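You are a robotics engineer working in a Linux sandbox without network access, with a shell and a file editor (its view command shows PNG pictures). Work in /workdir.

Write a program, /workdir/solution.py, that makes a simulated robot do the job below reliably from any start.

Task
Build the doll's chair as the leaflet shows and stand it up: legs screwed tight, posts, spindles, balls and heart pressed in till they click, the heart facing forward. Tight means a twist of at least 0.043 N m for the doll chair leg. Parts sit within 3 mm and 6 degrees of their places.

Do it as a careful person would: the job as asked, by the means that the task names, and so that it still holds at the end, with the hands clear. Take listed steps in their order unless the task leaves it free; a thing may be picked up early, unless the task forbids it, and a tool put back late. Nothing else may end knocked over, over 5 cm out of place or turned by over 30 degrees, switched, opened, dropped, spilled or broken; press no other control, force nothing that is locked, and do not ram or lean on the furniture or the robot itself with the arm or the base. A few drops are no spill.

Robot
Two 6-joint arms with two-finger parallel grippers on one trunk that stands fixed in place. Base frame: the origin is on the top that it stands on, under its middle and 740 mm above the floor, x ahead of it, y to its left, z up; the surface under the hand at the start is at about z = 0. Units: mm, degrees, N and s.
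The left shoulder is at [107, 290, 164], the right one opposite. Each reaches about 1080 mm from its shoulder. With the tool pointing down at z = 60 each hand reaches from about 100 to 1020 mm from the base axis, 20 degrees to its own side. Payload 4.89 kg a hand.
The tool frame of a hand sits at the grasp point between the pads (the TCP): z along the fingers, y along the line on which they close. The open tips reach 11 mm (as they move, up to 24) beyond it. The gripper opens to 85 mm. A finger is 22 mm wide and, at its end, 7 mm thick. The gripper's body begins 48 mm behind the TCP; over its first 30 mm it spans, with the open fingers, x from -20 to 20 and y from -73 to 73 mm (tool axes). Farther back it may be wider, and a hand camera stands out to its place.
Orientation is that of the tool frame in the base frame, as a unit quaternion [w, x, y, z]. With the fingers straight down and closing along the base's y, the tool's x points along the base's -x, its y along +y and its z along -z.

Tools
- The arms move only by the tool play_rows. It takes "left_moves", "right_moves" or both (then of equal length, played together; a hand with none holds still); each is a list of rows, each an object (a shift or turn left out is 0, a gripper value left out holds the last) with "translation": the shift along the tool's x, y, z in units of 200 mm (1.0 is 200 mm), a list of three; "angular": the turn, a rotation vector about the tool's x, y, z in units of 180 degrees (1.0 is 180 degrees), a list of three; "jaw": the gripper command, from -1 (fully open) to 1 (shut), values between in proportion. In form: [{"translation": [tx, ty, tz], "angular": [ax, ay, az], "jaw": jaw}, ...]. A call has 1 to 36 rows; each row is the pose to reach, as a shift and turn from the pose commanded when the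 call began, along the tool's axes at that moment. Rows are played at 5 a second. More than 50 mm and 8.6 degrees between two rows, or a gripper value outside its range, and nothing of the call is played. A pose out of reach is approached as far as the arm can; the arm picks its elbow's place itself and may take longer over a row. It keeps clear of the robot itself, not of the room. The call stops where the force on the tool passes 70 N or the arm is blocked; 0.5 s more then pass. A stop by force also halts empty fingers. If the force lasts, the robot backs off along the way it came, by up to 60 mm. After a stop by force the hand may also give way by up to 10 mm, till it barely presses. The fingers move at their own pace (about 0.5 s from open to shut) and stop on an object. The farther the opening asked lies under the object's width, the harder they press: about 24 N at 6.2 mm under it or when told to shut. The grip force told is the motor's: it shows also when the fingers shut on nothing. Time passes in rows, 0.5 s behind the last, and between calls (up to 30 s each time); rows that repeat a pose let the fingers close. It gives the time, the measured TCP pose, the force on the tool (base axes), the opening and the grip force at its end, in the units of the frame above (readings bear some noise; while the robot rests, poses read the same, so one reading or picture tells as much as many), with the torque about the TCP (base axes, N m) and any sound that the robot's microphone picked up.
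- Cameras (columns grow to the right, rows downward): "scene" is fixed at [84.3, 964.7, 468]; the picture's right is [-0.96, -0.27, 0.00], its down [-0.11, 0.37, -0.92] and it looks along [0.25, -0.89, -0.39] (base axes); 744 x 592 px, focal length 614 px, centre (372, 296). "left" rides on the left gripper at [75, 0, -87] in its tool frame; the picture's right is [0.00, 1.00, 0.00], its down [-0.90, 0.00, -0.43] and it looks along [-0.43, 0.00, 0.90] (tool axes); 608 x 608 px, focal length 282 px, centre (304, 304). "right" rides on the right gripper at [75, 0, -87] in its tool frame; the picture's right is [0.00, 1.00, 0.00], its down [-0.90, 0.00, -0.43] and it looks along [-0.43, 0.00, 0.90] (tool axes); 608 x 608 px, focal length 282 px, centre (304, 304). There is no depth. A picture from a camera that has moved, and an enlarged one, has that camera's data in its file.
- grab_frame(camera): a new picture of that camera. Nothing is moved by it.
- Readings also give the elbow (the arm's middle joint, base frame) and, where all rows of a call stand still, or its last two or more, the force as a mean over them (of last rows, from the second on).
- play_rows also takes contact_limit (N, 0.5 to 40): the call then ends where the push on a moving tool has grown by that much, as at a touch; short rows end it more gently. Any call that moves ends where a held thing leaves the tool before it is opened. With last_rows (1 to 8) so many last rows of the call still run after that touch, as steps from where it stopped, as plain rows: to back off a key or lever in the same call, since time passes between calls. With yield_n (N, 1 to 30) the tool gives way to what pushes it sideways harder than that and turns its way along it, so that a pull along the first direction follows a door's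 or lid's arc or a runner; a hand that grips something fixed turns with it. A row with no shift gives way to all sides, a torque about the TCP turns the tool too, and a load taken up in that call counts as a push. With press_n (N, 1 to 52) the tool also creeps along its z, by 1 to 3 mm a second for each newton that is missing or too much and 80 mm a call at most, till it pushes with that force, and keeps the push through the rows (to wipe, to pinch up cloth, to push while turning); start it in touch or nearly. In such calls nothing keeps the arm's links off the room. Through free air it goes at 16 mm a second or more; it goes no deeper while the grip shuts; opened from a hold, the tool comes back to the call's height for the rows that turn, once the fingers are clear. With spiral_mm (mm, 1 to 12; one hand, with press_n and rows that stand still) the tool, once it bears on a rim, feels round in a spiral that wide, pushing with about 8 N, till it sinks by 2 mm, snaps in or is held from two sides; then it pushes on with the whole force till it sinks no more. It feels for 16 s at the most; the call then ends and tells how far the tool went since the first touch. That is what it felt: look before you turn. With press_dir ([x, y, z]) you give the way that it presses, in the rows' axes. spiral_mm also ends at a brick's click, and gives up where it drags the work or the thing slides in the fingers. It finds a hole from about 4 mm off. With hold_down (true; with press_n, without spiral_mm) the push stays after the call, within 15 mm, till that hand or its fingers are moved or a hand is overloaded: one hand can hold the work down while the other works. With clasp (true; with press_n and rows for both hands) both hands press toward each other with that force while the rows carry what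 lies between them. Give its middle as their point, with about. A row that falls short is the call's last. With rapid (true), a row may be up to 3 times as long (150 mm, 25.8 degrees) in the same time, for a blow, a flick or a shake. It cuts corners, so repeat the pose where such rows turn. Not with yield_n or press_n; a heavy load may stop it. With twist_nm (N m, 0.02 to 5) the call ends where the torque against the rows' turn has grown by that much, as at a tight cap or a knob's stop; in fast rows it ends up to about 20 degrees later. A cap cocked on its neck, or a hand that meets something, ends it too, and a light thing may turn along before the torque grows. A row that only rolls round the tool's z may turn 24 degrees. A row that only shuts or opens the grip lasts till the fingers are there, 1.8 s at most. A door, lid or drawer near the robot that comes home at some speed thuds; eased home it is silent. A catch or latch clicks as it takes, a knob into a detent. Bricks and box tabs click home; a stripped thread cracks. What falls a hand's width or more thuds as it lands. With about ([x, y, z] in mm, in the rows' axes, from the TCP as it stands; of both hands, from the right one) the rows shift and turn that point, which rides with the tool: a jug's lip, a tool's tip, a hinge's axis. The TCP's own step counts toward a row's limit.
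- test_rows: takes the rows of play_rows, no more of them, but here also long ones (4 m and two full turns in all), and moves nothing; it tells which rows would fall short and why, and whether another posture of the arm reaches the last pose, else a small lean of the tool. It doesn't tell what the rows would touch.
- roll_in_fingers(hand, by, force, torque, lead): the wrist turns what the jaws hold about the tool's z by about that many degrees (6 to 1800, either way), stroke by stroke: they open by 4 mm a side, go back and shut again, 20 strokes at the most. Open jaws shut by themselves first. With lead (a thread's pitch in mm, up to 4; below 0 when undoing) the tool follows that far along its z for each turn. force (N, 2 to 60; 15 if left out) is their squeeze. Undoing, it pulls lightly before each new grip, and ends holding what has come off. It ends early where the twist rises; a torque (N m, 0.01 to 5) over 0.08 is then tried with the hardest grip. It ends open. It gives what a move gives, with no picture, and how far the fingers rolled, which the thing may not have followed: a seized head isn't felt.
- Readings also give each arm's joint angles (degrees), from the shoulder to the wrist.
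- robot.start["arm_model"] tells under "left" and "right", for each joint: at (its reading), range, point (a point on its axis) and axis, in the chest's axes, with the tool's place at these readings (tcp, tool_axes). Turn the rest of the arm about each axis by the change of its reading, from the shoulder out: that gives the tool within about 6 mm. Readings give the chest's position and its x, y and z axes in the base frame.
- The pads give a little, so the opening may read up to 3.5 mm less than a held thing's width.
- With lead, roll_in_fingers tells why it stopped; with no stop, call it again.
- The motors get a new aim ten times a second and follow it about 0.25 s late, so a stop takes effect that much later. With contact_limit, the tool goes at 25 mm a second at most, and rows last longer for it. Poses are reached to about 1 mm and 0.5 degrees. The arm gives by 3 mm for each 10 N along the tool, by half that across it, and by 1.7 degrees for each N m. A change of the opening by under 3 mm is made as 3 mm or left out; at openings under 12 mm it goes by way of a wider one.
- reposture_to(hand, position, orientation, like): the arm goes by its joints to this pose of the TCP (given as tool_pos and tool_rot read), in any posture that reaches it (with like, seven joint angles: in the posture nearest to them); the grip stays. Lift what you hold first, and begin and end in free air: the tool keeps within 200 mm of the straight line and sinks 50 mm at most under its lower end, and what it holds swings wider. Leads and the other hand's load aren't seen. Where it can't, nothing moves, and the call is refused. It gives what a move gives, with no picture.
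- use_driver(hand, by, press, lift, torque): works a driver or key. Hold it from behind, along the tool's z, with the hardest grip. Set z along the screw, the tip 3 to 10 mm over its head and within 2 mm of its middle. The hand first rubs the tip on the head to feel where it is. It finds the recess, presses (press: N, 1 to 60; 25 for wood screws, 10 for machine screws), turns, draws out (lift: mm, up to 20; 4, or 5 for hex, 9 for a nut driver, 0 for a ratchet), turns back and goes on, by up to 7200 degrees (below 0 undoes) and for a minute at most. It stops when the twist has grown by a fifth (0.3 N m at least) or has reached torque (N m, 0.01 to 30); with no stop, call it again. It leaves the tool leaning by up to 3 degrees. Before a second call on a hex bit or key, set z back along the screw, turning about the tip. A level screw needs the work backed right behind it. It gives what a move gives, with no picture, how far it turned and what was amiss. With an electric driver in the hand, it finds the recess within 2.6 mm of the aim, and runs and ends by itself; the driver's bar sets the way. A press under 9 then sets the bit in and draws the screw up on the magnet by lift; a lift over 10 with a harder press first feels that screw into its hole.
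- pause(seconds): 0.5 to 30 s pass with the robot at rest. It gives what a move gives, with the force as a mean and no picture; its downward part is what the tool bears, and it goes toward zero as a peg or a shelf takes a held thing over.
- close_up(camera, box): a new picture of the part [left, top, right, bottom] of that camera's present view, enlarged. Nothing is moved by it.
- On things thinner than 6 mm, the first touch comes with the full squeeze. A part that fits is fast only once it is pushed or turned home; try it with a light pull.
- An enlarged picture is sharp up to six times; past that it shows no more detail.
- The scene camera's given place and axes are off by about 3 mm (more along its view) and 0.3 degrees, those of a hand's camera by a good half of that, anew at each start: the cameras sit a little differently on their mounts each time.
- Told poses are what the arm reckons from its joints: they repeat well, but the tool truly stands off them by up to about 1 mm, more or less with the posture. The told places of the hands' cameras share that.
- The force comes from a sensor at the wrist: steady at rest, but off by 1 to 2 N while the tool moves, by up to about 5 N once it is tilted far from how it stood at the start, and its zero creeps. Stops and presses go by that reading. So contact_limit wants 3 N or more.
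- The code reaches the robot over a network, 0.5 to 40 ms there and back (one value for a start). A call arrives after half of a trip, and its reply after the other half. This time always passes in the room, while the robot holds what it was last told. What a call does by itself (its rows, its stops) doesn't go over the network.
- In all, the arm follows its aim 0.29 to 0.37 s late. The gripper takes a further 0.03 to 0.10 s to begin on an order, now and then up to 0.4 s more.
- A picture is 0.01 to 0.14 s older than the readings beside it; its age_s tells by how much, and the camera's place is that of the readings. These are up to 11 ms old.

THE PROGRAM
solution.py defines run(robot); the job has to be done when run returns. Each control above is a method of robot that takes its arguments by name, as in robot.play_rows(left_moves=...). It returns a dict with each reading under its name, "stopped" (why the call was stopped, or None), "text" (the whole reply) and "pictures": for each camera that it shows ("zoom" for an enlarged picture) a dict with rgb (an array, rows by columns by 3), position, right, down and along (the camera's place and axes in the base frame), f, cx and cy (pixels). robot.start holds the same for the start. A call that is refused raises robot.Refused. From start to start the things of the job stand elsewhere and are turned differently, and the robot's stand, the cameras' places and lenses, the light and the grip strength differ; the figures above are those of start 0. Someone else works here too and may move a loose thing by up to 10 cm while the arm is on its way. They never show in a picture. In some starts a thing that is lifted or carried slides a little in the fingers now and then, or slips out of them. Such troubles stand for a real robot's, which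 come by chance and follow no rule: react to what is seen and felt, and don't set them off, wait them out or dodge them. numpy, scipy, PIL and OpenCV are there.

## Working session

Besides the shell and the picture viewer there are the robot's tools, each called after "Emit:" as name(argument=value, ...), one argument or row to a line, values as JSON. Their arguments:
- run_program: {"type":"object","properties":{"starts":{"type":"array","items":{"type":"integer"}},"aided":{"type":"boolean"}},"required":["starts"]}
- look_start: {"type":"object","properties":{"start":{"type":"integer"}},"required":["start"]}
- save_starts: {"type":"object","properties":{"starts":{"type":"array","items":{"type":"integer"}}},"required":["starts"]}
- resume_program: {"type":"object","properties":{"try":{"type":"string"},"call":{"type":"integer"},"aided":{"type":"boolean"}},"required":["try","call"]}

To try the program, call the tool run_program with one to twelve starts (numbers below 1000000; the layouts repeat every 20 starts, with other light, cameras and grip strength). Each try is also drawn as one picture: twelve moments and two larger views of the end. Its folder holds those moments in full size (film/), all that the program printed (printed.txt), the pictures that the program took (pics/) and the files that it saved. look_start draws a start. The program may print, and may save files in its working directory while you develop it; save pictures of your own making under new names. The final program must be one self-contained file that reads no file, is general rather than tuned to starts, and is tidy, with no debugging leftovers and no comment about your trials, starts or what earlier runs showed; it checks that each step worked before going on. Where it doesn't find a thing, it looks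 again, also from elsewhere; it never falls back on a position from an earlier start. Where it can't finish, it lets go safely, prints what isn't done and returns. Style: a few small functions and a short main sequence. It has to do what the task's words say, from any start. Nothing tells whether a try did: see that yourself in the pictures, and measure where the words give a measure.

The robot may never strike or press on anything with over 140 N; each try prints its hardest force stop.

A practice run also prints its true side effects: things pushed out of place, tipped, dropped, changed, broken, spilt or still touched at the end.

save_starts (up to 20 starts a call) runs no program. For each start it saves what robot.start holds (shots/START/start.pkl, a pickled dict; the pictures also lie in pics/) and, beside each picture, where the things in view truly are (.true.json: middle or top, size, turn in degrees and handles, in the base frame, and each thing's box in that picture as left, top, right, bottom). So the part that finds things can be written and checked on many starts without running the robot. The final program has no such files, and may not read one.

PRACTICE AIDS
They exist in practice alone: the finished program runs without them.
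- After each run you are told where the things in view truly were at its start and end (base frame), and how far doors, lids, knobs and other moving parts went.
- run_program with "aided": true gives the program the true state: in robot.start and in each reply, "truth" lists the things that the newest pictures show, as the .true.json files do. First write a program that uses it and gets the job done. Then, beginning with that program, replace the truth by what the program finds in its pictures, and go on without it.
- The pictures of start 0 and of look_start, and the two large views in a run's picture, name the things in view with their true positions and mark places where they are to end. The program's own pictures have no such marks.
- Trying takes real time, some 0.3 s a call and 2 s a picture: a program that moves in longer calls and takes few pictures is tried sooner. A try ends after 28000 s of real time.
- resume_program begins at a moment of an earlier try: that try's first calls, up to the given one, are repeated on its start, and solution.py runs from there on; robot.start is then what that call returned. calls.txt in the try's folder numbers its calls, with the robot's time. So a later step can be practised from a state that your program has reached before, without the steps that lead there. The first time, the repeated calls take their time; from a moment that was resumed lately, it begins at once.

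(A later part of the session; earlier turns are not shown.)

```bash
cd /workdir; cat src/d_*.py src/e_*.py
```

```text
# ---------------------------------------------------------------- seeing

TABLE = ((60, 660), (-420, 760))  # the x and y within which things are looked for


class Picture:
    def __init__(self, shot, correction):
        self.told = pose(shot["position"], np.c_[shot["right"], shot["down"], shot["along"]])
        self.camera = self.told @ correction
        self.focal, self.centre = shot["f"], np.array([shot["cx"], shot["cy"]]) - 0.5
        self.rgb = np.ascontiguousarray(shot["rgb"], np.uint8)
        self.light = np.log(self.rgb.astype(np.float32) + 8)
        smooth = cv2.GaussianBlur(self.light, (0, 0), 1)
        chroma = smooth[..., [0, 2]] - smooth[..., [1]]
        unlike = np.array([norm(chroma - tint, axis=-1) for tint in TINTS.values()])
        self.tints = dict(zip(TINTS, (unlike < unlike.min(0) + 0.1) & (smooth.max(-1) > 3.6)))
        self.edge_maps = {}

    def project(self, points):
        local = apply(inv(self.camera), points)
        return self.centre + self.focal * local[..., :2] / np.maximum(local[..., 2:], 1)

    def rays(self, pixels):
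        return np.c_[(pixels - self.centre) / self.focal, np.ones(len(pixels))] @ self.camera[:3, :3].T

    def on_level(self, pixels, height):
        rays, eye = self.rays(pixels), origin(self.camera)
        return eye + rays * (height - eye[2]) / rays[:, 2:]

    def shows(self, points):
        pixels = self.project(points)
        return np.all((pixels > 3) & (pixels < np.array(self.rgb.shape[1::-1]) - 4), axis=-1)

    def sample(self, image, points):
        pixels = np.rint(self.project(points)).clip(0, np.array(image.shape[1::-1]) - 1).astype(int)
        return image[pixels[..., 1], pixels[..., 0]]

    def tinted(self, tint, points):
        return self.sample(self.tints[tint], points)

    def edges(self, blur):
        """Edges as complex numbers of twice their angle, near 1 in size whatever their contrast."""
        level = int(np.clip(np.round(np.log2(blur)), 0, 4))
        if level not in self.edge_maps:
            smooth = cv2.GaussianBlur(self.light, (0, 0), 2**level)
            down, right = np.gradient(smooth * 2**level, axis=(0, 1))
            power = cv2.dilate((right**2 + down**2).sum(-1), np.ones((2 * 2**level + 1,) * 2))
            self.edge_maps[level] = np.pad((((right + 1j * down) ** 2).sum(-1) / (power + 0.02**2))[1:-1, 1:-1], 1)
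        return self.edge_maps[level]

    def rim(self, cloud, count):
        """Points spread along a shape's outline, and the edges to expect at them."""
        pixels = self.project(cloud)
        loop = cv2.convexHull(pixels.astype(np.float32), returnPoints=False).ravel()
        loop = np.r_[loop, loop[0]]
        sides = np.diff(pixels[loop], axis=0) @ [1, 1j]
        run = np.r_[0, np.cumsum(abs(sides))]
        side, share = np.divmod(np.interp((np.arange(count) + 0.5) * run[-1] / count, run, range(len(run))), 1)
        side = side.astype(int)
        points = cloud[loop[side]] + (cloud[loop[side + 1]] - cloud[loop[side]]) * share[:, None]
        return points, -np.exp(2j * np.angle(sides[side]))

    def match(self, outline, frames, slack, count=48):
        """How well the outline shows, up to 1, at each of some neighbouring frames."""
        middle = frames[len(frames) // 2]
        points, expected = self.rim(apply(middle, outline), count)
        edges = self.edges(slack * self.focal / norm(points.mean(0) - origin(self.camera)))
        return (self.sample(edges, spread(frames, apply(inv(middle), points))) / expected).real.mean(-1)


def spread(frames, points):
    return points @ frames[:, :3, :3].transpose(0, 2, 1) + origin(frames)[:, None]


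def motions(steps):
    """Poses from rows of a shift and a rotation vector."""
    frames = np.tile(np.eye(4), (len(steps), 1, 1))
    frames[:, :3, 3], frames[:, :3, :3] = steps[:, :3], Rotation.from_rotvec(steps[:, 3:], degrees=True).as_matrix()
    return frames


def refine(picture, outlines, frame, reach):
    """The frame at which the outlines show best, and how well. reach: three shifts and three turns."""
    ranges = [np.linspace(-r, r, 13) if r else [0] for r in reach]
    steps, fits = np.array(list(product(*ranges))), []

    def trial(middle, scale):
        frames = middle @ motions(steps * scale)
        return frames, np.mean([picture.match(shape, frames, scale * max(reach[:3]) / 10, 72) for shape in outlines], 0)

    starts, rough = trial(frame, 1)
    peaks = np.flatnonzero(rough == maximum_filter(rough.reshape(list(map(len, ranges))), 3).ravel())
    for peak in peaks[np.argsort(-rough[peaks])[:4]]:
        best = starts[peak]
        for scale in (1 / 4, 1 / 16, 1 / 48)[:2 + (max(reach[:3]) > 9)]:
            frames, scores = trial(best, scale)
            best = frames[scores.argmax()]
        fits.append((rough[peak] / 2 + scores.max(), best, scores.max()))
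    return max(fits, key=lambda fit: fit[0])[1:]


def rate(pictures, kind, frames, slack):
    """How well several pictures agree that a thing is at each of some neighbouring frames."""
    probes = spread(frames, kind.probes)
    shown = np.array([picture.shows(probes).all(-1) for picture in pictures])
    weights = shown * np.array([picture.tinted(kind.tint, probes).mean(-1) for picture in pictures])
    likely = weights.sum(0) > 0.55 * shown.sum(0)
    total = np.zeros(len(frames))
    for picture, weight in zip(pictures, weights[:, likely]):
        if weight.any():
            total[likely] += weight * picture.match(kind.outline, frames[likely], slack)
    return total / (shown.sum(0) + 0.5)


def credit(pictures, kind, frame):
    """How well a thing shows near a frame, where each picture may place it a little differently."""
    near = motions(np.pad(lattice(span(5, 0.7), span(5, 0.7)), ((0, 0), (0, 3)))) @ frame
    seeing = [picture for picture in pictures if picture.shows(apply(frame, kind.probes)).all()]
    slack = np.ptp(kind.outline, axis=0).max() / 80
    return sum(rate([picture], kind, near, slack).max() for picture in seeing) / (len(seeing) + 0.5)


def scan(pictures, kind, attitude, count):
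    """The likeliest frames on the table for a thing that lies in the given attitude, best first."""
    size = np.ptp(apply(attitude, kind.outline)[:, :2], axis=0).max()
    step, tile = (4, 120) if np.ptp(kind.outline[:, 1]) > 50 else (2, 60)
    middle = kind.probes.mean(0)
    cells = lattice(*(np.arange(*limits, step) for limits in TABLE), [apply(attitude, middle)[2]])
    shown = np.array([picture.shows(cells) for picture in pictures])
    votes = shown & np.array([picture.tinted(kind.tint, cells) for picture in pictures])
    cells = cells[votes.sum(0) > 0.3 * shown.sum(0)]
    tiles = (cells[:, :2] // tile) @ [1000, 1]
    yaws = [0] if kind.round and attitude[2, 2] > 0.9 else np.arange(0, 180, 150 * step / size)
    found = []
    for number in np.unique(tiles):
        here = cells[tiles == number]
        seeing = [picture for picture in pictures if picture.shows(here).any()]
        for yaw in yaws:
            frames = np.tile(turn(Z, yaw) @ attitude, (len(here), 1, 1))
            frames[:, :3, 3] += here - apply(frames[0], middle)
            ratings = rate(seeing, kind, frames, 0.75 * step)
            found += [(ratings[i], frames[i]) for i in np.flatnonzero(ratings > 0.12)]
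    best = []
    for _, frame in sorted(found, key=lambda item: -item[0]):
        if len(best) < 7 * count and all(norm(apply(frame - other, middle)) > max(size / 3, 18) for other in best):
            best.append(frame)
    return sorted(best, key=lambda frame: -credit(pictures, kind, frame))[:count]


def raised_points(first, second):
    """Points above the table, from the corners that two neighbouring pictures share."""
    greys = [cv2.cvtColor(picture.rgb, cv2.COLOR_RGB2GRAY) for picture in (first, second)]
    corners = cv2.goodFeaturesToTrack(greys[0], 1000, 0.003, 6)
    if corners is None:
        return np.empty((0, 3))
    corners, eye = corners[:, 0], origin(first.camera)
    rays = first.rays(corners)
    guess = second.project(first.on_level(corners, 60)).astype(np.float32)
    options = dict(winSize=(13, 13), maxLevel=3, flags=cv2.OPTFLOW_USE_INITIAL_FLOW)
    there = cv2.calcOpticalFlowPyrLK(*greys, corners, guess.copy(), **options)[0]
    back = cv2.calcOpticalFlowPyrLK(*greys[::-1], there, there + corners - guess, **options)[0]
    others = second.rays(there)
    normals = np.cross(others, np.cross(rays, others))
    points = eye + rays * (normals @ (origin(second.camera) - eye) / (np.sum(normals * rays, 1) + 1e-12))[:, None]
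    sound = (norm(back - corners, axis=1) < 0.5) & (norm(second.project(points) - there, axis=1) < 1.5)
    points = points[sound & second.shows(points) & (points[:, 2] > 12) & (points[:, 2] < 300)]
    return points[(cdist(points, points) < 25).sum(1) > 3]


# ---------------------------------------------------------------- moving

PARKED = np.array([65, -42, 92, 50, 90, 0.0])
ELBOW_ROOM = 28  # what the robot keeps between its own parts
MAST = np.vstack([capsule((0, 0, 30), (0, 0, 70), 55), capsule((-8, 0, 105), (-160, 0, 830), 24)])
NOTHING = np.empty((0, 4))


def glide(start, end, step=45, swing=8):
    """Poses along a straight way."""
    twist, shift = rotvec(inv(start) @ end), origin(end) - origin(start)
    count = int(np.ceil(max(1, norm(shift) / step, norm(twist) / swing)))
    return [pose(shift * share) @ start @ turn(twist, share) for share in np.arange(1, count + 1) / count]


class Arm:
    def __init__(self, shop, name):
        self.shop, self.name = shop, name
        self.chain = Chain(shop.state["arm_model"][name], shop.state["chest position"])
        self.aim = self.tool
        self.correction = np.eye(4)  # of the camera's told place
        self.lens = Picture(shop.robot.grab_frame(camera=name)["pictures"][name], self.correction)
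        self.lens.camera = inv(self.tool) @ self.lens.camera
        self.load = self.hold = self.source = None  # the part in hand, its frame in the tool's, where it was taken

    def read(self, key):
        return np.array(self.shop.state[f"{self.name}_{key}"], float)

    @property
    def tool(self):
        return pose(self.read("tool_pos"), Rotation.from_quat(np.roll(self.read("tool_rot"), -1)).as_matrix())

    @property
    def here(self):
        return pose(origin(self.tool), self.aim[:3, :3])

    @property
    def angles(self):
        return self.read("joint angles")[Chain.TURNING]

    @property
    def opening(self):
        return float(self.read("grip_width"))

    # -- pictures

    def zoom(self, box):
        return Picture(self.shop.robot.close_up(camera=self.name, box=box)["pictures"]["zoom"], self.correction)

    def look(self, points, margin):
        """An enlarged picture of some points and so many mm round them."""
        local, size = apply(inv(self.tool), points), self.lens.rgb.shape[0]
        pixels = self.lens.project(local[:, None] + lattice((-margin, margin), (-margin, margin))).reshape(-1, 2)
        half = int(np.clip(np.ptp(pixels, axis=0).max() / 2 + 4, 50, size // 2))
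        column, row = ((pixels.min(0) + pixels.max(0)) / 2).clip(half, size - half).astype(int).tolist()
        return self.zoom([column - half, row - half, column + half, row + half])

    # -- plain moves

    def rows(self, poses, start):
        steps = [inv(start) @ target for target in poses]
        return [{"translation": (origin(s) / 200).tolist(), "angular": (rotvec(s) / 180).tolist()} for s in steps]

    def play(self, poses, opening=None, **options):
        """Go through the poses; true if a limit among the options ended that early."""
        start = self.here
        for first in range(0, len(poses), 36):
            rows = self.rows(poses[first:first + 36], start)
            if opening is not None:
                rows[0]["jaw"] = 1 - 2 * opening / 85
            reply = self.shop.call("play_rows", **{f"{self.name}_moves": rows}, **options)
            start = self.aim = poses[first:first + 36][-1]
            stopped = reply["stopped"] or ("out of reach" in reply["text"] and "out of reach")
            if stopped:
                rolled = self.aim @ turn(Z, heading((inv(self.aim) @ self.tool)[:, 0]))
                if norm(rotvec(inv(self.aim) @ self.tool)) > 1:
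                    self.aim = rolled if norm(rotvec(inv(rolled) @ self.tool)) < 1.5 else self.tool
                break
        self.check_load()
        if stopped and not {"contact_limit", "twist_nm"} & set(options):
            raise Trouble(f"the {self.name} arm was stopped: {stopped}")
        return bool(stopped)

    def move(self, target, step=45, rest=1, **options):
        return self.play(glide(self.here, target, step) + [target] * rest, **options)

    def shift(self, by, **options):
        return self.move(pose(by) @ self.here, **options)

    def settle(self, target):
        """Go to a pose as exactly as the arm can."""
        for _ in range(3):
            self.move(target, rest=2)
            if np.abs(origin(target - self.tool)).max() < 0.7:
                break

    def touch(self, depth):
        """Go down gently; true if something was met."""
        return self.shift(-depth * Z, step=2, rest=0, contact_limit=3)

    def press(self, force):
        self.play([self.here] * 4, press_n=force, press_dir=(-self.aim[2, :3]).tolist())

    def roll(self, degrees, step=22, **options):
        shares = np.linspace(0, 1, int(abs(degrees) / step) + 2)[1:]
        return self.play([self.here @ turn(Z, degrees * share) for share in [*shares, 1]], **options)

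    # -- holding

    def grasp(self, part, width):
        self.play([self.here], opening=0)
        if abs(self.opening - width) > 4.5:
            self.play([self.here], opening=width + 16)
            raise Trouble(f"the fingers missed the {part.kind.name}")
        self.load, self.hold, self.source = part, inv(self.tool) @ part.frame, part.frame

    def check_load(self):
        if self.load:
            part, self.load.frame = self.load, self.tool @ self.hold
            if self.opening < part.kind.width / 2:
                self.load = None
                raise Trouble(f"the {part.kind.name} slipped out of the fingers")

    def release(self, by=10):
        self.load = None
        self.play([self.here], opening=min(self.opening + by, 85))

    # -- moves that keep clear of things

    def links(self, angles, opening, load=NOTHING):
        shapes = LINKS + [np.vstack([hand_spheres(round(opening)), load])]
        return [carried(frame, shape) for frame, shape in zip(self.chain.frames(angles), shapes)]

    def bulk(self, angles):
        """The space that the other arm must leave to this one."""
        return np.vstack(self.links(angles, 50)) + [0, 0, 0, ELBOW_ROOM]

    def room(self, angles, obstacles, opening, load=NOTHING, margin=0):
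        """The least clearance of the arm in a posture."""
        if angles is None:
            return -np.inf
        links = self.links(angles, opening, load)
        outer, hand = np.vstack(links[2:]), np.vstack(links[5:])
        own = min(gap(hand, np.vstack(links[:2])), gap(links[6], links[2])) - ELBOW_ROOM
        table = np.min(outer[:, 2] - outer[:, 3])
        return min(own, gap(links[1], obstacles), min(gap(outer, obstacles), table) - margin)

    def sweep(self, start, end):
        """Postures between two others, a row apart."""
        tools = [self.chain.tool(angles) for angles in np.linspace(start, end, 9)]
        pace = max(max(norm(origin(b - a)) / 44, norm(rotvec(inv(a) @ b)) / 7.7) for a, b in zip(tools, tools[1:]))
        return list(np.linspace(start, end, int(8 * pace) + 2))

    def route(self, goal, opening):
        """Postures that lead to another: straight up as far as needed, across, and straight down."""
        obstacles = self.shop.obstacles(self)
        load = carried(self.hold, self.load.bulk) if self.load else NOTHING

        def room(angles, margin=0):
            return self.room(angles, obstacles, opening, load, margin)

        def ladder(angles):
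            least, tool, rungs = min(room(angles) - 3, 0), self.chain.tool(angles), [angles]
            while len(rungs) < 10 and room(above := self.chain.solve(pose(40 * len(rungs) * Z) @ tool)) > least:
                rungs.append(above)
            return [rungs[:count] for count in range(1, len(rungs) + 1) if room(rungs[count - 1], 18) > 0]

        ends = sorted(product(ladder(self.angles), ladder(goal)), key=lambda pair: len(pair[0]) + len(pair[1]))
        detours = [[]] + [[np.r_[pan, -25, 85, 60, 90, goal[5]]] for pan in (goal[0], self.angles[0], 20)]
        for detour, (up, down) in product(detours, ends):
            corners = [up[-1], *detour, down[-1]]
            across = [angles for pair in zip(corners, corners[1:]) for angles in self.sweep(*pair)]
            if all(room(angles, 18) > 0 for angles in across):
                return (up + across + down[::-1])[1:]
        raise Trouble(f"the {self.name} arm has no free way")

    def travel(self, target, opening=None):
        goal = self.chain.solve(target)
        if goal is None:
            raise Trouble(f"the {self.name} arm cannot reach {origin(target).round()}")
        postures = self.route(goal, opening or self.opening)
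        self.play([self.chain.tool(angles) for angles in postures] + [target] * 4, opening)

    def park(self):
        if np.abs(self.angles - PARKED)[:5].max() > 3:
            self.travel(self.chain.tool(np.r_[PARKED[:5], np.clip(self.angles[5] + 40, -150, 150)]))

    def unfold(self):
        """Bring an arm that reaches backward over its shoulder into the forward posture."""
        frames = self.chain.frames(self.angles)
        if apply(inv(frames[0]), origin(frames[5]))[0] < 70:
            for angles in np.linspace(self.angles, np.r_[self.angles[0], PARKED[1:5], self.angles[5]], 4)[1:]:
                tool = self.chain.tool(angles)
                turned = np.roll(Rotation.from_matrix(tool[:3, :3]).as_quat(), 1)
                self.shop.call("reposture_to", hand=self.name, position=origin(tool).tolist(),
                               orientation=turned.tolist(), like=np.insert(angles, 2, 0).tolist())
            self.aim = tool


class Shop:
    """The robot and what it knows of the table."""

    def __init__(self, robot):
        self.robot, self.state = robot, robot.start
        self.arms = self.left, self.right = Arm(self, "left"), Arm(self, "right")
        self.seat = Part(SEAT, UPTURNED)
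        self.parts = []
        self.clutter = NOTHING
        self.clicks = 0

    def call(self, control, **arguments):
        self.state = getattr(self.robot, control)(**arguments)
        self.clicks += any(sound in self.state["text"].partition("heard")[2] for sound in ("snap", "click"))
        return self.state

    @property
    def to_do(self):
        return PLAN[len(self.seat.fitted):]

    def lacks(self, kind):
        needed = [SEAT] + [item[0] for item in self.to_do]
        return needed.count(kind) > sum(part.kind is kind for part in self.parts)

    def other(self, arm):
        return self.right if arm is self.left else self.left

    def busy(self, arm):
        return arm.load is self.seat

    def use(self, arm):
        """Get the other arm out of this one's way."""
        if not self.busy(self.other(arm)):
            self.other(arm).park()
        return arm

    def things(self, *but):
        return np.vstack([MAST, self.clutter] + [carried(p.frame, p.bulk) for p in self.parts if p not in but])

    def obstacles(self, arm, *but, planned=False):
        """What an arm must keep clear of; when planning ahead, the other one counts as parked unless it is busy."""
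        other = self.other(arm)
        angles = PARKED if planned and not self.busy(other) else other.angles
        return np.vstack([self.things(arm.load, *but), other.bulk(angles)])
```

```bash
cd /workdir; cat src/f_*.py
```

```text
# ---------------------------------------------------------------- finding the parts

LOOKOUTS = (  # rounds of places for the hands to look from
    {"right": [(375, -215), (450, -40)], "left": [(375, 215), (480, 225)]},
    {"left": [(420, 470), (300, 620)], "right": [(300, 60), (400, -380)]},
    {"left": [(330, 80), (560, 420)], "right": [(320, -100), (560, -200)]},
)
HALVES = ([0, 0, 338, 338], [270, 0, 608, 338])  # the parts of a hand's picture that the fingers leave free


def view_from_above(shop, arm, point, distance):
    """Bring a hand's camera over a point, with the least turning."""
    obstacles, views = shop.obstacles(arm, planned=True), []
    for offset, yaw in product((50, 75 + distance / 3), range(0, 360, 30)):
        tool = flat(point, yaw) @ DOWN @ pose((-offset, 0, -distance))
        angles = arm.chain.solve(tool)
        if arm.room(angles, obstacles, arm.opening, margin=20) > 0:
            views.append((offset + np.abs(angles - arm.angles).sum(), tool))
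    if not views:
        raise Trouble(f"the {arm.name} hand cannot look at {point.round()}")
    shop.use(arm).travel(min(views, key=lambda view: view[0])[1])


def sight(arm, kind, frame, outlines, reach, least=0.18):
    """A thing's exact frame, from an enlarged picture in which it shows at least so well."""
    picture = arm.look(apply(frame, np.vstack(outlines)), max(reach[:3]))
    frame, score = refine(picture, outlines, frame, reach)
    probes = apply(frame, kind.probes)
    tinted = picture.tinted(kind.tint, probes[picture.shows(probes)])
    if score < least * (1 if tinted.sum() >= len(tinted) / 2 else 2):
        raise Trouble(f"the {kind.name} is not where it was")
    return frame


def find_holder(shop, pictures, kind):
    """A holder and the parts that stand in it."""
    options = []
    for frame, yaw in product(scan(pictures, kind, pose(), 3), (0, 180)):
        parts = [Part(inside, frame @ turn(Z, yaw) @ pose(place)) for inside, place in kind.slots]
        credits = np.array([credit(pictures, part.kind, part.frame) for part in parts])
        standing = [part for part, earned in zip(parts, credits) if earned > 0.12]
        options.append(((credits.mean() + 0.02) * credit(pictures, kind, frame), [Part(kind, frame)] + standing))
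    shop.parts += max(options, key=lambda option: option[0], default=(0, []))[1]


def find_seat(shop, pictures):
    """The seat; its outline is much the same every way round, its holes and parts are not."""
    standing, fits = shop.seat.frame[2, 2] > 0, []
    for frame, yaw in product(scan(pictures, SEAT, STANDING if standing else UPTURNED, 1), (0, 90, 180, 270)):
        picture = min(pictures, key=lambda p: norm(p.project(origin(frame)) - p.rgb.shape[0] / 2))
        fits.append(refine(picture, landmarks(shop, standing), frame @ turn(Z, yaw), (15, 15, 0, 0, 0, 6)))
    frame, score = max(fits, key=lambda fit: fit[1], default=(None, 0))
    if score > 0.15:
        shop.seat.frame = frame
        shop.parts.append(shop.seat)


def find_loose(shop, pictures, kind):
    """The parts of a kind that stand on the table, each confirmed by a closer look."""
    for frame in scan(pictures, kind, pose(), 6) if shop.lacks(kind) else []:
        with suppress(Trouble):
            if shop.lacks(kind) and all(norm(origin(p.frame - frame)) > 15 for p in shop.parts if p.kind is kind):
                arm = shop.left if origin(frame)[1] > -100 and not shop.busy(shop.left) else shop.right
                view_from_above(shop, arm, origin(frame), 330)
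                reach = (10, 10, 0, 0, 0, 0 if kind.round else 12)
                shop.parts.append(Part(kind, sight(arm, kind, frame, kind.head, reach, 0.42 if kind is BALL else 0.33)))


def apart(some, others):
    """Those spheres that are well away from the others."""
    return some[(cdist(some[:, :3], others[:, :3]) - others[:, 3]).min(1) > 25]


def look_round(shop, lookouts):
    """Pictures of the table from some places. Whatever stands up from it is noted as clutter."""
    pictures = []
    for arm in (shop.right, shop.left):
        for place in lookouts[arm.name] if not shop.busy(arm) else []:
            with suppress(Trouble):
                shop.use(arm).travel(pose(at(place, 430)) @ DOWN)
                pictures += [arm.zoom(box) for box in HALVES]
                if place == lookouts[arm.name][-1]:
                    arm.shift(-np.sign(place[1]) * 45 * Y, rest=2)
                    points = [raised_points(first, arm.zoom(box)) for first, box in zip(pictures[-2:], HALVES)]
                    robot = [np.vstack([each.bulk(each.angles), [*origin(each.chain.base), 220]]) for each in shop.arms]
                    shop.clutter = np.vstack([shop.clutter, apart(spheres(np.vstack(points), 5), np.vstack(robot))])
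    return pictures


def survey(shop, *kinds):
    """Find some kinds of things afresh, and what belongs in them, looking from more and more places."""
    pictures, in_hand = [], [arm.load for arm in shop.arms]
    for lookouts in LOOKOUTS:
        pictures += look_round(shop, lookouts)
        for kind in kinds:
            shop.parts = [part for part in shop.parts if part.kind not in kind.family or part in in_hand]
            if kind is SEAT:
                find_seat(shop, pictures)
            if kind.slots:
                find_holder(shop, pictures, kind)
            for member in kind.family:
                if member.grip:
                    find_loose(shop, pictures, member)
        shop.clutter = apart(shop.clutter, np.vstack([MAST] + [carried(p.frame, p.bulk) for p in shop.parts]))
        lacking = [member.name for kind in kinds for member in kind.family if shop.lacks(member)]
        if not lacking:
            return
    raise Trouble("not found: " + ", ".join(lacking))


def hole(kind, socket):
    return apply(socket, lathe((kind.peg, kind.bore)))


def landmarks(shop, standing):
    """Outlines that show from above on the chair as far as it is built, in the seat's frame."""
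    kinds = (LEG,) if not standing else (RAIL, BALL, HEART) if len(shop.to_do) < 4 else (POST, SPINDLE)
    return ([SEAT.outline] * 2 + [hole(kind, socket) for kind, socket in shop.to_do if kind in kinds]
            + [apply(socket, shape) for kind, socket in shop.seat.fitted if kind in kinds for shape in kind.head[-2:]])


def sight_chair(shop, arm):
    outlines = landmarks(shop, shop.seat.frame[2, 2] > 0)
    shop.seat.frame = sight(arm, SEAT, shop.seat.frame, outlines, (15, 15, 0, 0, 0, 8))


def sight_hole(shop, arm, ring, reach):
    shop.seat.frame = sight(arm, SEAT, shop.seat.frame, [ring], (reach, reach, 0, 0, 0, 0), 0.4)


def view_sockets(shop, arm, roll, height):
    """A picture of the upturned seat, and the pixels of its four sockets in it."""
    angles = arm.chain.solve(pose(origin(shop.seat.frame) + height * Z) @ DOWN)
    if angles is None:
        raise Trouble(f"the {arm.name} hand does not reach the seat")
    shop.use(arm).travel(arm.chain.tool(np.r_[angles[:5], roll]) @ pose(-50 * X), opening=30)
    picture = arm.look(apply(shop.seat.frame, SEAT.outline), 8)
    frame, _ = refine(picture, landmarks(shop, False), shop.seat.frame, (9, 9, 0, 0, 0, 4))
    rings = [hole(*item) for item in PLAN[:4]]
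    fits = [refine(picture, [ring], frame, (4, 4, 0, 0, 0, 0)) for ring in rings]
    if min(score for _, score in fits) < 0.4:
        raise Trouble("the seat is not where it was")
    return picture, picture.project([apply(fit[0], ring.mean(0)) for fit, ring in zip(fits, rings)])


def calibrate(shop, arm):
    """Find how a hand's camera sits on its mount: the sockets must come out at the same places from all sides."""
    stations = sorted(zip((-135, -45, 45, 135), (260, 130, 260, 130)), reverse=bool(arm.angles[5] > 0))
    views = [view_sockets(shop, arm, *station) for station in stations]

    def misfit(step):
        for picture, _ in views:
            picture.camera = picture.told @ motions(step[None])[0]
        places = np.array([picture.on_level(pixels, SEAT.width) for picture, pixels in views])
        return np.r_[(places - places.mean(0)).ravel(), 0.15 * step / (2, 2, 4, 0.2, 0.2, 0.2)]

    best = least_squares(misfit, np.zeros(6))
    if np.abs(best.fun).max() > 1:
        raise Trouble("the seat moved while it was looked at")
    arm.correction = motions(best.x[None])[0]
```

```bash
cd /workdir; cat src/g_*.py src/h_*.py; cat dev/footer.py dev/mk
```

```text
# ---------------------------------------------------------------- fitting a part

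LEANS = ((0,), (12, -12), (24, -24), (40, -40))  # of a hand that has no room to be upright


def grip_of(kind, lean=0):
    """The tool's pose in the frame of a part that it holds."""
    return pose(kind.grip * Z) @ DOWN @ turn(Y, lean) @ pose(-kind.depth * Z)


def ways_home(shop, arm, kind, socket, grip):
    """The turns of a socket that suit its part and that the arm can give it; best first."""
    obstacles, ways = shop.obstacles(arm, planned=True), []
    for spin in range(0, 360, 30 if kind is LEG else 180):
        way = socket @ turn(Z, spin)
        stations = way @ pose(kind.peg * Z), beside(kind, way, 14), beside(kind, way, headroom(kind))
        postures = [arm.chain.solve(shop.seat.frame @ station @ grip) for station in stations]
        if all(arm.room(angles, obstacles, kind.width + 8) > -3 and abs(angles[5]) < 165 for angles in postures):
            ways.append((np.abs(postures[0] - arm.angles).sum(), way))
    return [way for _, way in sorted(ways, key=lambda item: item[0])]


def beside(kind, socket, rise):
    """A part's frame above the mouth of its hole, and so far aside that the hole is in sight."""
    return socket @ pose((kind.aside[0], np.copysign(kind.aside[1], inv(socket)[1, 3]), kind.peg + rise))


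def headroom(kind):
    """How far above its hole a part clears its neighbours."""
    return kind.outline[:, 2].max() + 25


def grips(arm, part, lean, obstacles):
    """Ways to take a part, as its frame turned to suit the hand, each with a merit."""
    kind = part.kind
    for spin in range(0, 360, 15 if kind.round else 180):
        frame = part.frame @ turn(Z, spin)
        low, high = (arm.chain.solve(pose(rise * Z) @ frame @ grip_of(kind, lean)) for rise in (0, 60))
        room = arm.room(low, obstacles, kind.width + 14)
        if room > 1 and arm.room(high, obstacles, kind.width + 14) > 1:
            yield min(room, 15) - abs(low[5] - arm.angles[5]) / 60, frame


def choose_grip(shop, kind, socket):
    """An arm, a part and a grip with which that part can be both taken and fitted."""
    for leans, arm in product(LEANS, sorted(shop.arms, key=lambda arm: -abs(arm.angles[0] - PARKED[0]))):
        options = []
        for part, lean in product(shop.parts, leans):
            if part.kind is kind and ways_home(shop, arm, kind, socket, grip_of(kind, lean)):
                obstacles = shop.obstacles(arm, part, planned=True)
                options += [(merit, part, frame, lean) for merit, frame in grips(arm, part, lean, obstacles)]
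        if options:
            _, part, part.frame, lean = max(options, key=lambda option: option[0])
            return arm, part, grip_of(kind, lean)
    raise Trouble(f"no hand can take a {kind.name}")


def pick(shop, kind, socket):
    arm, part, grip = choose_grip(shop, kind, socket)
    shop.use(arm).travel(pose(60 * Z) @ part.frame @ grip, opening=kind.width + 14)
    frame = part.frame = sight(arm, kind, part.frame, kind.head, (10, 10, 0, 0, 0, 0 if kind.round else 6))
    arm.move(pose(55 * Z) @ frame @ grip, rest=0)
    if arm.move(frame @ grip, step=5, rest=2, contact_limit=6):
        raise Trouble(f"a finger met something at the {kind.name}")
    arm.grasp(part, kind.width)
    arm.shift(20 * Z, step=7, rest=0)
    return arm


def line_up(shop, arm, socket):
    """Carry a part next to its hole and see exactly how both lie. Gives its frame once it is home."""
    part, kind, seat = arm.load, arm.load.kind, shop.seat
    ways = ways_home(shop, arm, kind, socket, inv(arm.hold))
    if not ways:
        raise Trouble(f"the {arm.name} hand cannot bring the {kind.name} to its place")
    socket = ways[0]
    shop.use(arm).travel(seat.frame @ beside(kind, socket, headroom(kind)) @ inv(arm.hold))
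    sight_chair(shop, arm)
    arm.move(seat.frame @ beside(kind, socket, 14) @ inv(arm.hold), step=30, rest=4)
    if kind.bore:
        sight_hole(shop, arm, hole(kind, socket), 4)
        inward = np.copysign(np.minimum(kind.aside, 14), origin(inv(socket))[:2])
        feel_length(arm, apply(seat.frame @ socket, at(inward, kind.peg)))
    else:
        sight_chair(shop, arm)
    with suppress(Trouble):
        part.frame = sight(arm, kind, part.frame, kind.foot, (8, 2, 0, 0, 0, 0), 0.15)
        arm.hold = inv(arm.tool) @ part.frame
    return seat.frame @ socket


def feel_length(arm, spot):
    """Touch a known spot with a part, to tell how far it sticks out of the hand."""
    arm.shift(spot + 14 * Z - origin(arm.load.frame))
    if not arm.touch(26):
        raise Trouble(f"the {arm.load.kind.name} did not meet the chair")
    arm.hold = inv(arm.tool) @ pose((spot - origin(arm.load.frame)) * Z) @ arm.load.frame
    arm.shift(3 * Z, rest=2)


def feel_in(arm, home):
    """Try the hole and the spots round it till the part sinks in."""
    part, kind = arm.load, arm.load.kind
    mouth = origin(home) + kind.peg * Z
    arm.settle(pose(mouth + 2.5 * Z - origin(part.frame)) @ arm.here)
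    start, miss = arm.here, at(mouth - origin(part.frame), 0)
    spots = sorted(lattice(span(4, 1), span(4, 1)), key=lambda spot: norm((spot - miss) @ home[:3, :2] * [0.7, 1]))
    for spot in spots[:30]:
        arm.settle(pose(spot) @ start)
        arm.touch(kind.entry + 4.5)
        if origin(part.frame)[2] < mouth[2] - kind.entry:
            return
        arm.move(pose(spot) @ start, rest=0)
    raise Trouble(f"the {kind.name} did not find its hole")


def screw(shop, arm, home):
    """Turn a leg in, stroke by stroke, till it resists."""
    leg, side = arm.load, arm.chain.mirror[1, 1]
    arm.press(6)
    axis = at(origin(home), origin(leg.frame)[2])
    for stroke in range(9):
        arm.press(1)
        arm.release(12)
        upright = flat(axis + 100 * Z, heading(-arm.aim[:3, 0])) @ DOWN
        arm.move(upright, rest=0)
        arm.roll(-168 - side * arm.angles[5])
        arm.settle(pose(origin(upright), arm.aim[:3, :3]))
        arm.grasp(leg, 16)
        if arm.roll(168 - side * arm.angles[5], step=22 if stroke < 4 else 8, press_n=8, twist_nm=0.06):
            for _ in range(int(min(170 - side * arm.angles[5], 40) / 8)):
                arm.roll(8, step=4, press_n=12)
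                if arm.read("torque")[2] > 0.08:
                    return
    raise Trouble("the leg did not get tight")


def press_home(shop, arm, home):
    """Push a part in till it clicks: through the grip, or else with a fingertip."""
    kind, clicks = arm.load.kind, shop.clicks
    for force in (12, 17, 21):
        arm.press(force)
        if shop.clicks > clicks:
            return
    arm.press(1)
    arm.release()
    top = origin(home) + (np.max(kind.bulk[:, 2] + kind.bulk[:, 3]) + FINGERTIP + 12) * Z
    arm.shift((top - origin(arm.tool)) * Z, step=15)
    arm.move(flat(top, heading(-arm.aim[:3, 0])) @ DOWN @ pose(3 * Y), opening=0, rest=4)
    arm.touch(16)
    for force in (20, 28, 36):
        arm.press(force)
        if shop.clicks > clicks:
            return
    raise Trouble(f"the {kind.name} did not click")


def seat_rail(shop, arm, home):
    arm.touch(8)
    arm.press(12)
    if origin(arm.load.frame - home)[2] > 2:
        raise Trouble("the top rail did not go down")


def fit(shop):
    """Fit the next part of the plan."""
    kind, socket = shop.to_do[0]
    arm = next((arm for arm in shop.arms if arm.load), None) or pick(shop, kind, socket)
    part = arm.load
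    home = line_up(shop, arm, socket)
    feel_in(arm, home)
    {LEG: screw, RAIL: seat_rail}.get(kind, press_home)(shop, arm, home)
    shop.parts.remove(part)
    shop.seat.fitted.append((kind, socket))
    arm.press(1)
    if arm.load:
        arm.release()
    arm.shift(55 * Z, step=20, rest=0)


# ---------------------------------------------------------------- standing the chair up

EDGE_GRIPS = [pose(62 * X, np.c_[side * Y, -side * Z, -X]) for side in (1, -1)]  # in the seat's frame
IN_THE_AIR = pose(100 * Z)


def roll_way(arm, stand, grip):
    """The poses, last first, through which the hand turns the chair over; and that roll."""
    last = IN_THE_AIR @ stand @ grip
    angles = arm.chain.solve(last)
    roll = 180 * (1 if angles is None else np.sign(angles[5]) * arm.chain.mirror[1, 1])
    return [last @ turn(Z, -share * roll) for share in np.linspace(0, 1, 7)], roll


def stand_room(shop, stand, grip, things):
    """The least clearance while the left hand takes the chair over, turns it and sets it down at a place."""
    arm = shop.left
    room = gap(carried(stand, shop.seat.bulk), things)
    if room > 8:
        room = min(room, arm.room(arm.chain.solve(stand @ grip), things, 30))
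    if room > 8:
        way, _ = roll_way(arm, stand, grip)
        chair = carried(inv(grip), shop.seat.bulk)
        rooms = [arm.room(arm.chain.solve(tool), things, 20, chair) for tool in way]
        rooms += [arm.room(arm.chain.solve(tool @ pose(-55 * Z)), things, 50) for tool in (way[-1], stand @ grip)]
        room = min(room, *rooms)
    return room


def can_take(shop, part, leans, chair=NOTHING):
    obstacles = np.vstack([shop.things(shop.seat, part), chair])
    return any(any(grips(arm, part, lean, obstacles)) for lean, arm in product(leans, shop.arms))


def can_finish(shop, stand, parts, leans):
    """Whether the parts can still be taken with the chair at a place."""
    chair = carried(stand, Part(SEAT, stand, PLAN).bulk) + [0, 0, 0, 5]
    return all(can_take(shop, part, leans, chair) for part in sorted(parts, key=lambda p: norm(origin(p.frame - stand))))


def choose_stand(shop):
    """Where the chair is to stand, its back toward the robot, and how the left hand holds it there."""
    things, options = shop.things(shop.seat), []
    for place, yaw, grip in product(lattice(range(170, 480, 25), range(-60, 380, 25)), range(50, 130, 10), EDGE_GRIPS):
        stand = flat(place, yaw) @ STANDING
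        room = stand_room(shop, stand, grip, things)
        if room > 8:
            options.append((min(room, 28) - norm(origin(stand - shop.seat.frame)[:2]) / 25, stand, grip))
    for leans in accumulate(LEANS):
        parts = [part for part in shop.parts if part.kind.grip and can_take(shop, part, leans)]
        for _, stand, grip in sorted(options, key=lambda option: -option[0]):
            if can_finish(shop, stand, parts, leans):
                return stand, grip
    raise Trouble("there is no room to stand the chair")


def lift_by_leg(shop, meeting, taker):
    """The right hand brings the upturned chair to where the left hand can take it."""
    arm, seat, options = shop.use(shop.right), shop.seat, []
    others = shop.obstacles(arm, seat)
    taker = shop.left.bulk(shop.left.chain.solve(taker))
    for (_, socket), spin in product(PLAN[:2], (90, 270)):
        grip = socket @ turn(Z, heading(origin(inv(socket))) + spin) @ grip_of(LEG)
        rooms = [arm.room(arm.chain.solve(frame @ grip), obstacles, 32) for frame, obstacles in
                 ((seat.frame, others), (pose(80 * Z) @ seat.frame, others), (meeting, taker), (pose(60 * Z) @ meeting, taker))]
        options.append((min(*rooms, 20) - norm(origin(socket)) / 10, grip))
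    grip = max(options, key=lambda option: option[0])[1]
    arm.travel(pose(80 * Z) @ seat.frame @ grip, opening=32)
    sight_chair(shop, arm)
    arm.move(pose(50 * Z) @ seat.frame @ grip, rest=0)
    if arm.move(seat.frame @ grip, step=5, rest=2, contact_limit=6):
        raise Trouble("a finger met something at the chair's leg")
    arm.grasp(seat, LEG.width)
    arm.shift(30 * Z, step=5, rest=0)
    arm.travel(meeting @ grip)


def stand_up(shop):
    stand, grip = choose_stand(shop)
    giver, taker, seat = shop.right, shop.left, shop.seat
    way, roll = roll_way(taker, stand, grip)
    lift_by_leg(shop, way[-1] @ inv(grip), way[-1])
    taker.travel(way[-1] @ pose(-55 * Z), opening=60)
    if taker.move(way[-1], step=5, contact_limit=5):
        raise Trouble("the left hand met the seat")
    taker.grasp(seat, SEAT.width)
    giver.release(16)
    giver.shift(60 * Z, step=20, rest=0)
    giver.park()
    taker.hold = inv(grip)
    taker.roll(roll, step=8)
    taker.move(pose(12 * Z) @ stand @ grip, step=20)
    if not taker.shift(-20 * Z, step=2, rest=0, contact_limit=4):
        raise Trouble("the chair did not meet the table")
    taker.release(25)
    seat.frame = stand
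    taker.move(taker.here @ pose(-55 * Z), step=15)


# ---------------------------------------------------------------- the job


def persist(shop, step, *arguments):
    """Do a step; after trouble, look at the table afresh and try again."""
    for _ in range(RETRIES):
        try:
            return step(shop, *arguments)
        except Trouble as trouble:
            print(f"{trouble}; looking again")
            kind = shop.to_do[0][0]
            groups = [group for group in (LEG_HOLDER, ROD_HOLDER, RAIL, FINIAL_HOLDER) if kind in group.family]
            survey(shop, SEAT, *groups)
    return step(shop, *arguments)


RETRIES = 2


def prepare(shop):
    for arm in shop.arms:
        arm.unfold()
    survey(shop, SEAT, LEG_HOLDER, ROD_HOLDER)
    for arm in (shop.right, shop.left):
        persist(shop, calibrate, arm)


def build(shop):
    prepare(shop)
    while shop.to_do[0][0] is LEG:
        persist(shop, fit)
    if shop.seat.frame[2, 2] < 0:
        survey(shop, RAIL, FINIAL_HOLDER)
        persist(shop, stand_up)
    while shop.to_do:
        persist(shop, fit)


def run(robot):
    shop = Shop(robot)
    try:
        build(shop)
        print("The chair is built.")
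    except (Trouble, robot.Refused) as trouble:
        print(f"Stopped: {trouble}. Not fitted: {', '.join(kind.name for kind, _ in shop.to_do)}.")
    for arm in shop.arms:
        arm.park()

# ======== dev logging
np.set_printoptions(precision=1,suppress=True,linewidth=200)
import time,pickle,sys
_D={'n':0,'truth':None,'shop':None,'t0':time.time(),'pic':0}
def _log(*a): print(f"[{_D['n']}|{_D['shop'].state['clock'] if _D['shop'] else 0:.0f}]",*a,file=open("log.txt","a"))
class _Robot:
    def __init__(s,r): s.r=r; s.start=r.start; s.Refused=r.Refused
    def __getattr__(s,name):
        def f(**k):
            r=getattr(s.r,name)(**k); _D['n']+=1
            if r.get('truth') is not None: _D['truth']=r['truth']
            if name=='close_up':
                z=r['pictures']['zoom']; pickle.dump({**{a:b for a,b in z.items() if a!='rgb'},'truth':r.get('truth'),'hand':k['camera']},open(f"z{_D['n']:04d}.pkl",'wb'))
                cv2.imwrite(f"z{_D['n']:04d}.png",z['rgb'][:,:,::-1])
            if name in('play_rows','reposture_to'):
                h='left' if 'left_moves' in k or k.get('hand')=='left' else 'right'
                extra=[l for l in r['text'].split('\n') if l and not l.startswith(('left_','right_','chest','clock','left joints','right joints'))]
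                fr=sys._getframe(1); names=[]
                while fr and len(names)<6: names.append(fr.f_code.co_name); fr=fr.f_back
                names=[n for n in names if n not in('call','play','g','move','shift')][:2]
                _D['f'].write(f"[{_D['n']}|{r['clock']}] {h[0]} {'<'.join(names)} { {a:b for a,b in k.items() if 'moves' not in a and a!='press_dir'} or ''} p={r[h+'_tool_pos']} q6={r[h+'_joint angles'][6]} F={r[h+'_ft_force']} T={r[h+'_torque']} w={r[h+'_grip_width']} g={r[h+'_grasp_force']} {' | '.join(extra)} {_inhand(r,h)}\n"); _D['f'].flush()
                if 'heard' in r['text'] or 'left the' in r['text']: _log('   ',names,[e for e in extra if 'heard' in e or 'left the' in e])
            return r
        return f
def _near(kind,frame):
    T=[t for t in _D['truth'] or [] if kind.name.split()[-1] in t['name'] and ('holder' in t['name'])==('holder' in kind.name)]
    if not T: return ''
    top={'leg':110,'post':142,'spindle':138,'top rail':28,'ball':26,'heart':38,'seat':0}.get(kind.name,20)
    c=apply(frame,top/2*Z); t=min(T,key=lambda t:norm(t['centre']-c))
    return f"err={c-t['centre']} dyaw={0 if kind.round else wrap(heading(frame[:,0])-t['yaw'],180):.1f} tilt={t['tilt']}"
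def _wrap(name,after):
    f=globals()[name]
    def g(*a,**k):
        t=time.time(); r=f(*a,**k); after(r,time.time()-t,*a,**k); return r
    globals()[name]=g
def _refined(r,dt,picture,outlines,frame,reach,*a,**k):
    _D['fit']=(r[1],origin(inv(frame)@r[0]),rotvec(inv(frame)@r[0]),r[0])
    if isinstance(picture,list): picture=picture[-1]
    im=picture.rgb[:,:,::-1].copy()
    for o in outlines:
        for p in picture.project(picture.rim(apply(r[0],o),60)[0]): cv2.circle(im,tuple(np.rint(p).clip(-999,2000).astype(int).tolist()),1,(0,255,0),-1)
    cv2.imwrite(f"o{_D['n']:04d}.jpg",im); pickle.dump((picture.camera,outlines,frame,reach,r),open(f"o{_D['n']:04d}.pkl",'wb'))
_wrap('refine',_refined)
_sight=sight
def sight(arm,kind,frame,outlines,*a,**k):
    r=None
    try: r=_sight(arm,kind,frame,outlines,*a,**k); return r
    finally: _log(' sight',sys._getframe(1).f_code.co_name,arm.name[0],kind.name,'NONE' if r is None else '',f"s={_D['fit'][0]:.2f} d={_D['fit'][1]} r={_D['fit'][2]} at {origin(_D['fit'][3])}",_near(kind,_D['fit'][3]))
def _inhand(r,h):
    a=getattr(_D['shop'],h)
    if not a.load or not r.get('truth'): return ''
    tool=pose(r[h+'_tool_pos'],Rotation.from_quat(np.roll(r[h+'_tool_rot'],-1)).as_matrix())
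    return 'held '+_near(a.load.kind,tool@a.hold)
def _surveyed(r,dt,shop,*a):
    _log(f'survey {dt:.0f}s',len(shop.clutter),'; '.join(f"{p.kind.name[:4]} {origin(p.frame)[:2].round().astype(int)}" for p in shop.parts))
    pickle.dump((shop.clutter,[(p.kind.name,p.frame) for p in shop.parts]),open(f"survey{_D['n']}.pkl",'wb'))
_wrap('survey',_surveyed)
_wrap('calibrate',lambda r,dt,shop,arm:_log('calibrated',arm.name,np.round(origin(arm.correction),2).tolist(),np.round(rotvec(arm.correction),2).tolist()))
_wrap('least_squares',lambda r,dt,*a:_log('misfit',round(np.abs(r.fun[:-6]).max(),2),round(r.fun[:-6].std(),2)))
_wrap('choose_grip',lambda r,dt,*a,**k:_log(f'grip {dt:.0f}s',r[0].name,r[1].kind.name,origin(r[1].frame),f'lean {np.degrees(np.arccos(-r[2][2,2])):.0f}'))
_wrap('choose_stand',lambda r,dt,*a:_log(f'stand {dt:.0f}s',origin(r[0]),round(heading(r[0][:,0])),r[1][1,0]))
_feel=feel_in
def feel_in(arm,home,*a,**k):
    n=_D['n']; r=_feel(arm,home,*a,**k); _log(f" in after {(_D['n']-n)} calls, off",origin(inv(home)@arm.load.frame)); return r
def _save(r,dt,shop,*a,**k):
    _log('DONE',len(shop.seat.fitted),f"real {time.time()-_D['t0']:.0f}s")
    pickle.dump(dict(parts=[(p.kind.name,p.frame) for p in shop.parts],n=len(shop.seat.fitted),clutter=shop.clutter,arms=[(a.aim,a.correction) for a in shop.arms]),open(f"state{_D['n']:04d}.pkl",'wb'))
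_wrap('fit',_save); _wrap('stand_up',_save)
_Shop=Shop
def Shop(robot):
    s=_D['shop']=_Shop(robot); return s
_run=run
RESUME=None
def run(robot):
    _D['f']=open('moves.txt','w')
    if RESUME:
        d=pickle.load(open(RESUME,'rb')); K={k.name:k for k in globals().values() if isinstance(k,Kind)}
        def prepare(shop):
            for n,f in d['parts']:
                if n=='seat': shop.seat.frame=f; shop.parts.append(shop.seat)
                else: shop.parts.append(Part(K[n],f))
            shop.seat.fitted=PLAN[:d['n']]; shop.clutter=d['clutter']
            for a,(aim,c) in zip(shop.arms,d['arms']): a.aim,a.correction=aim,c
        globals()['prepare']=prepare
    _run(_Robot(robot))
#!/bin/bash
# mk [final | resume-state-file]
cd /workdir; cat src/*.py > solution.py
if [ "$1" != final ]; then cat dev/footer.py >> solution.py; [ -n "$1" ] && sed -i "s#^RESUME=None#RESUME='/workdir/$1'#" solution.py; fi
python3 -m py_compile solution.py && wc -l solution.py
```

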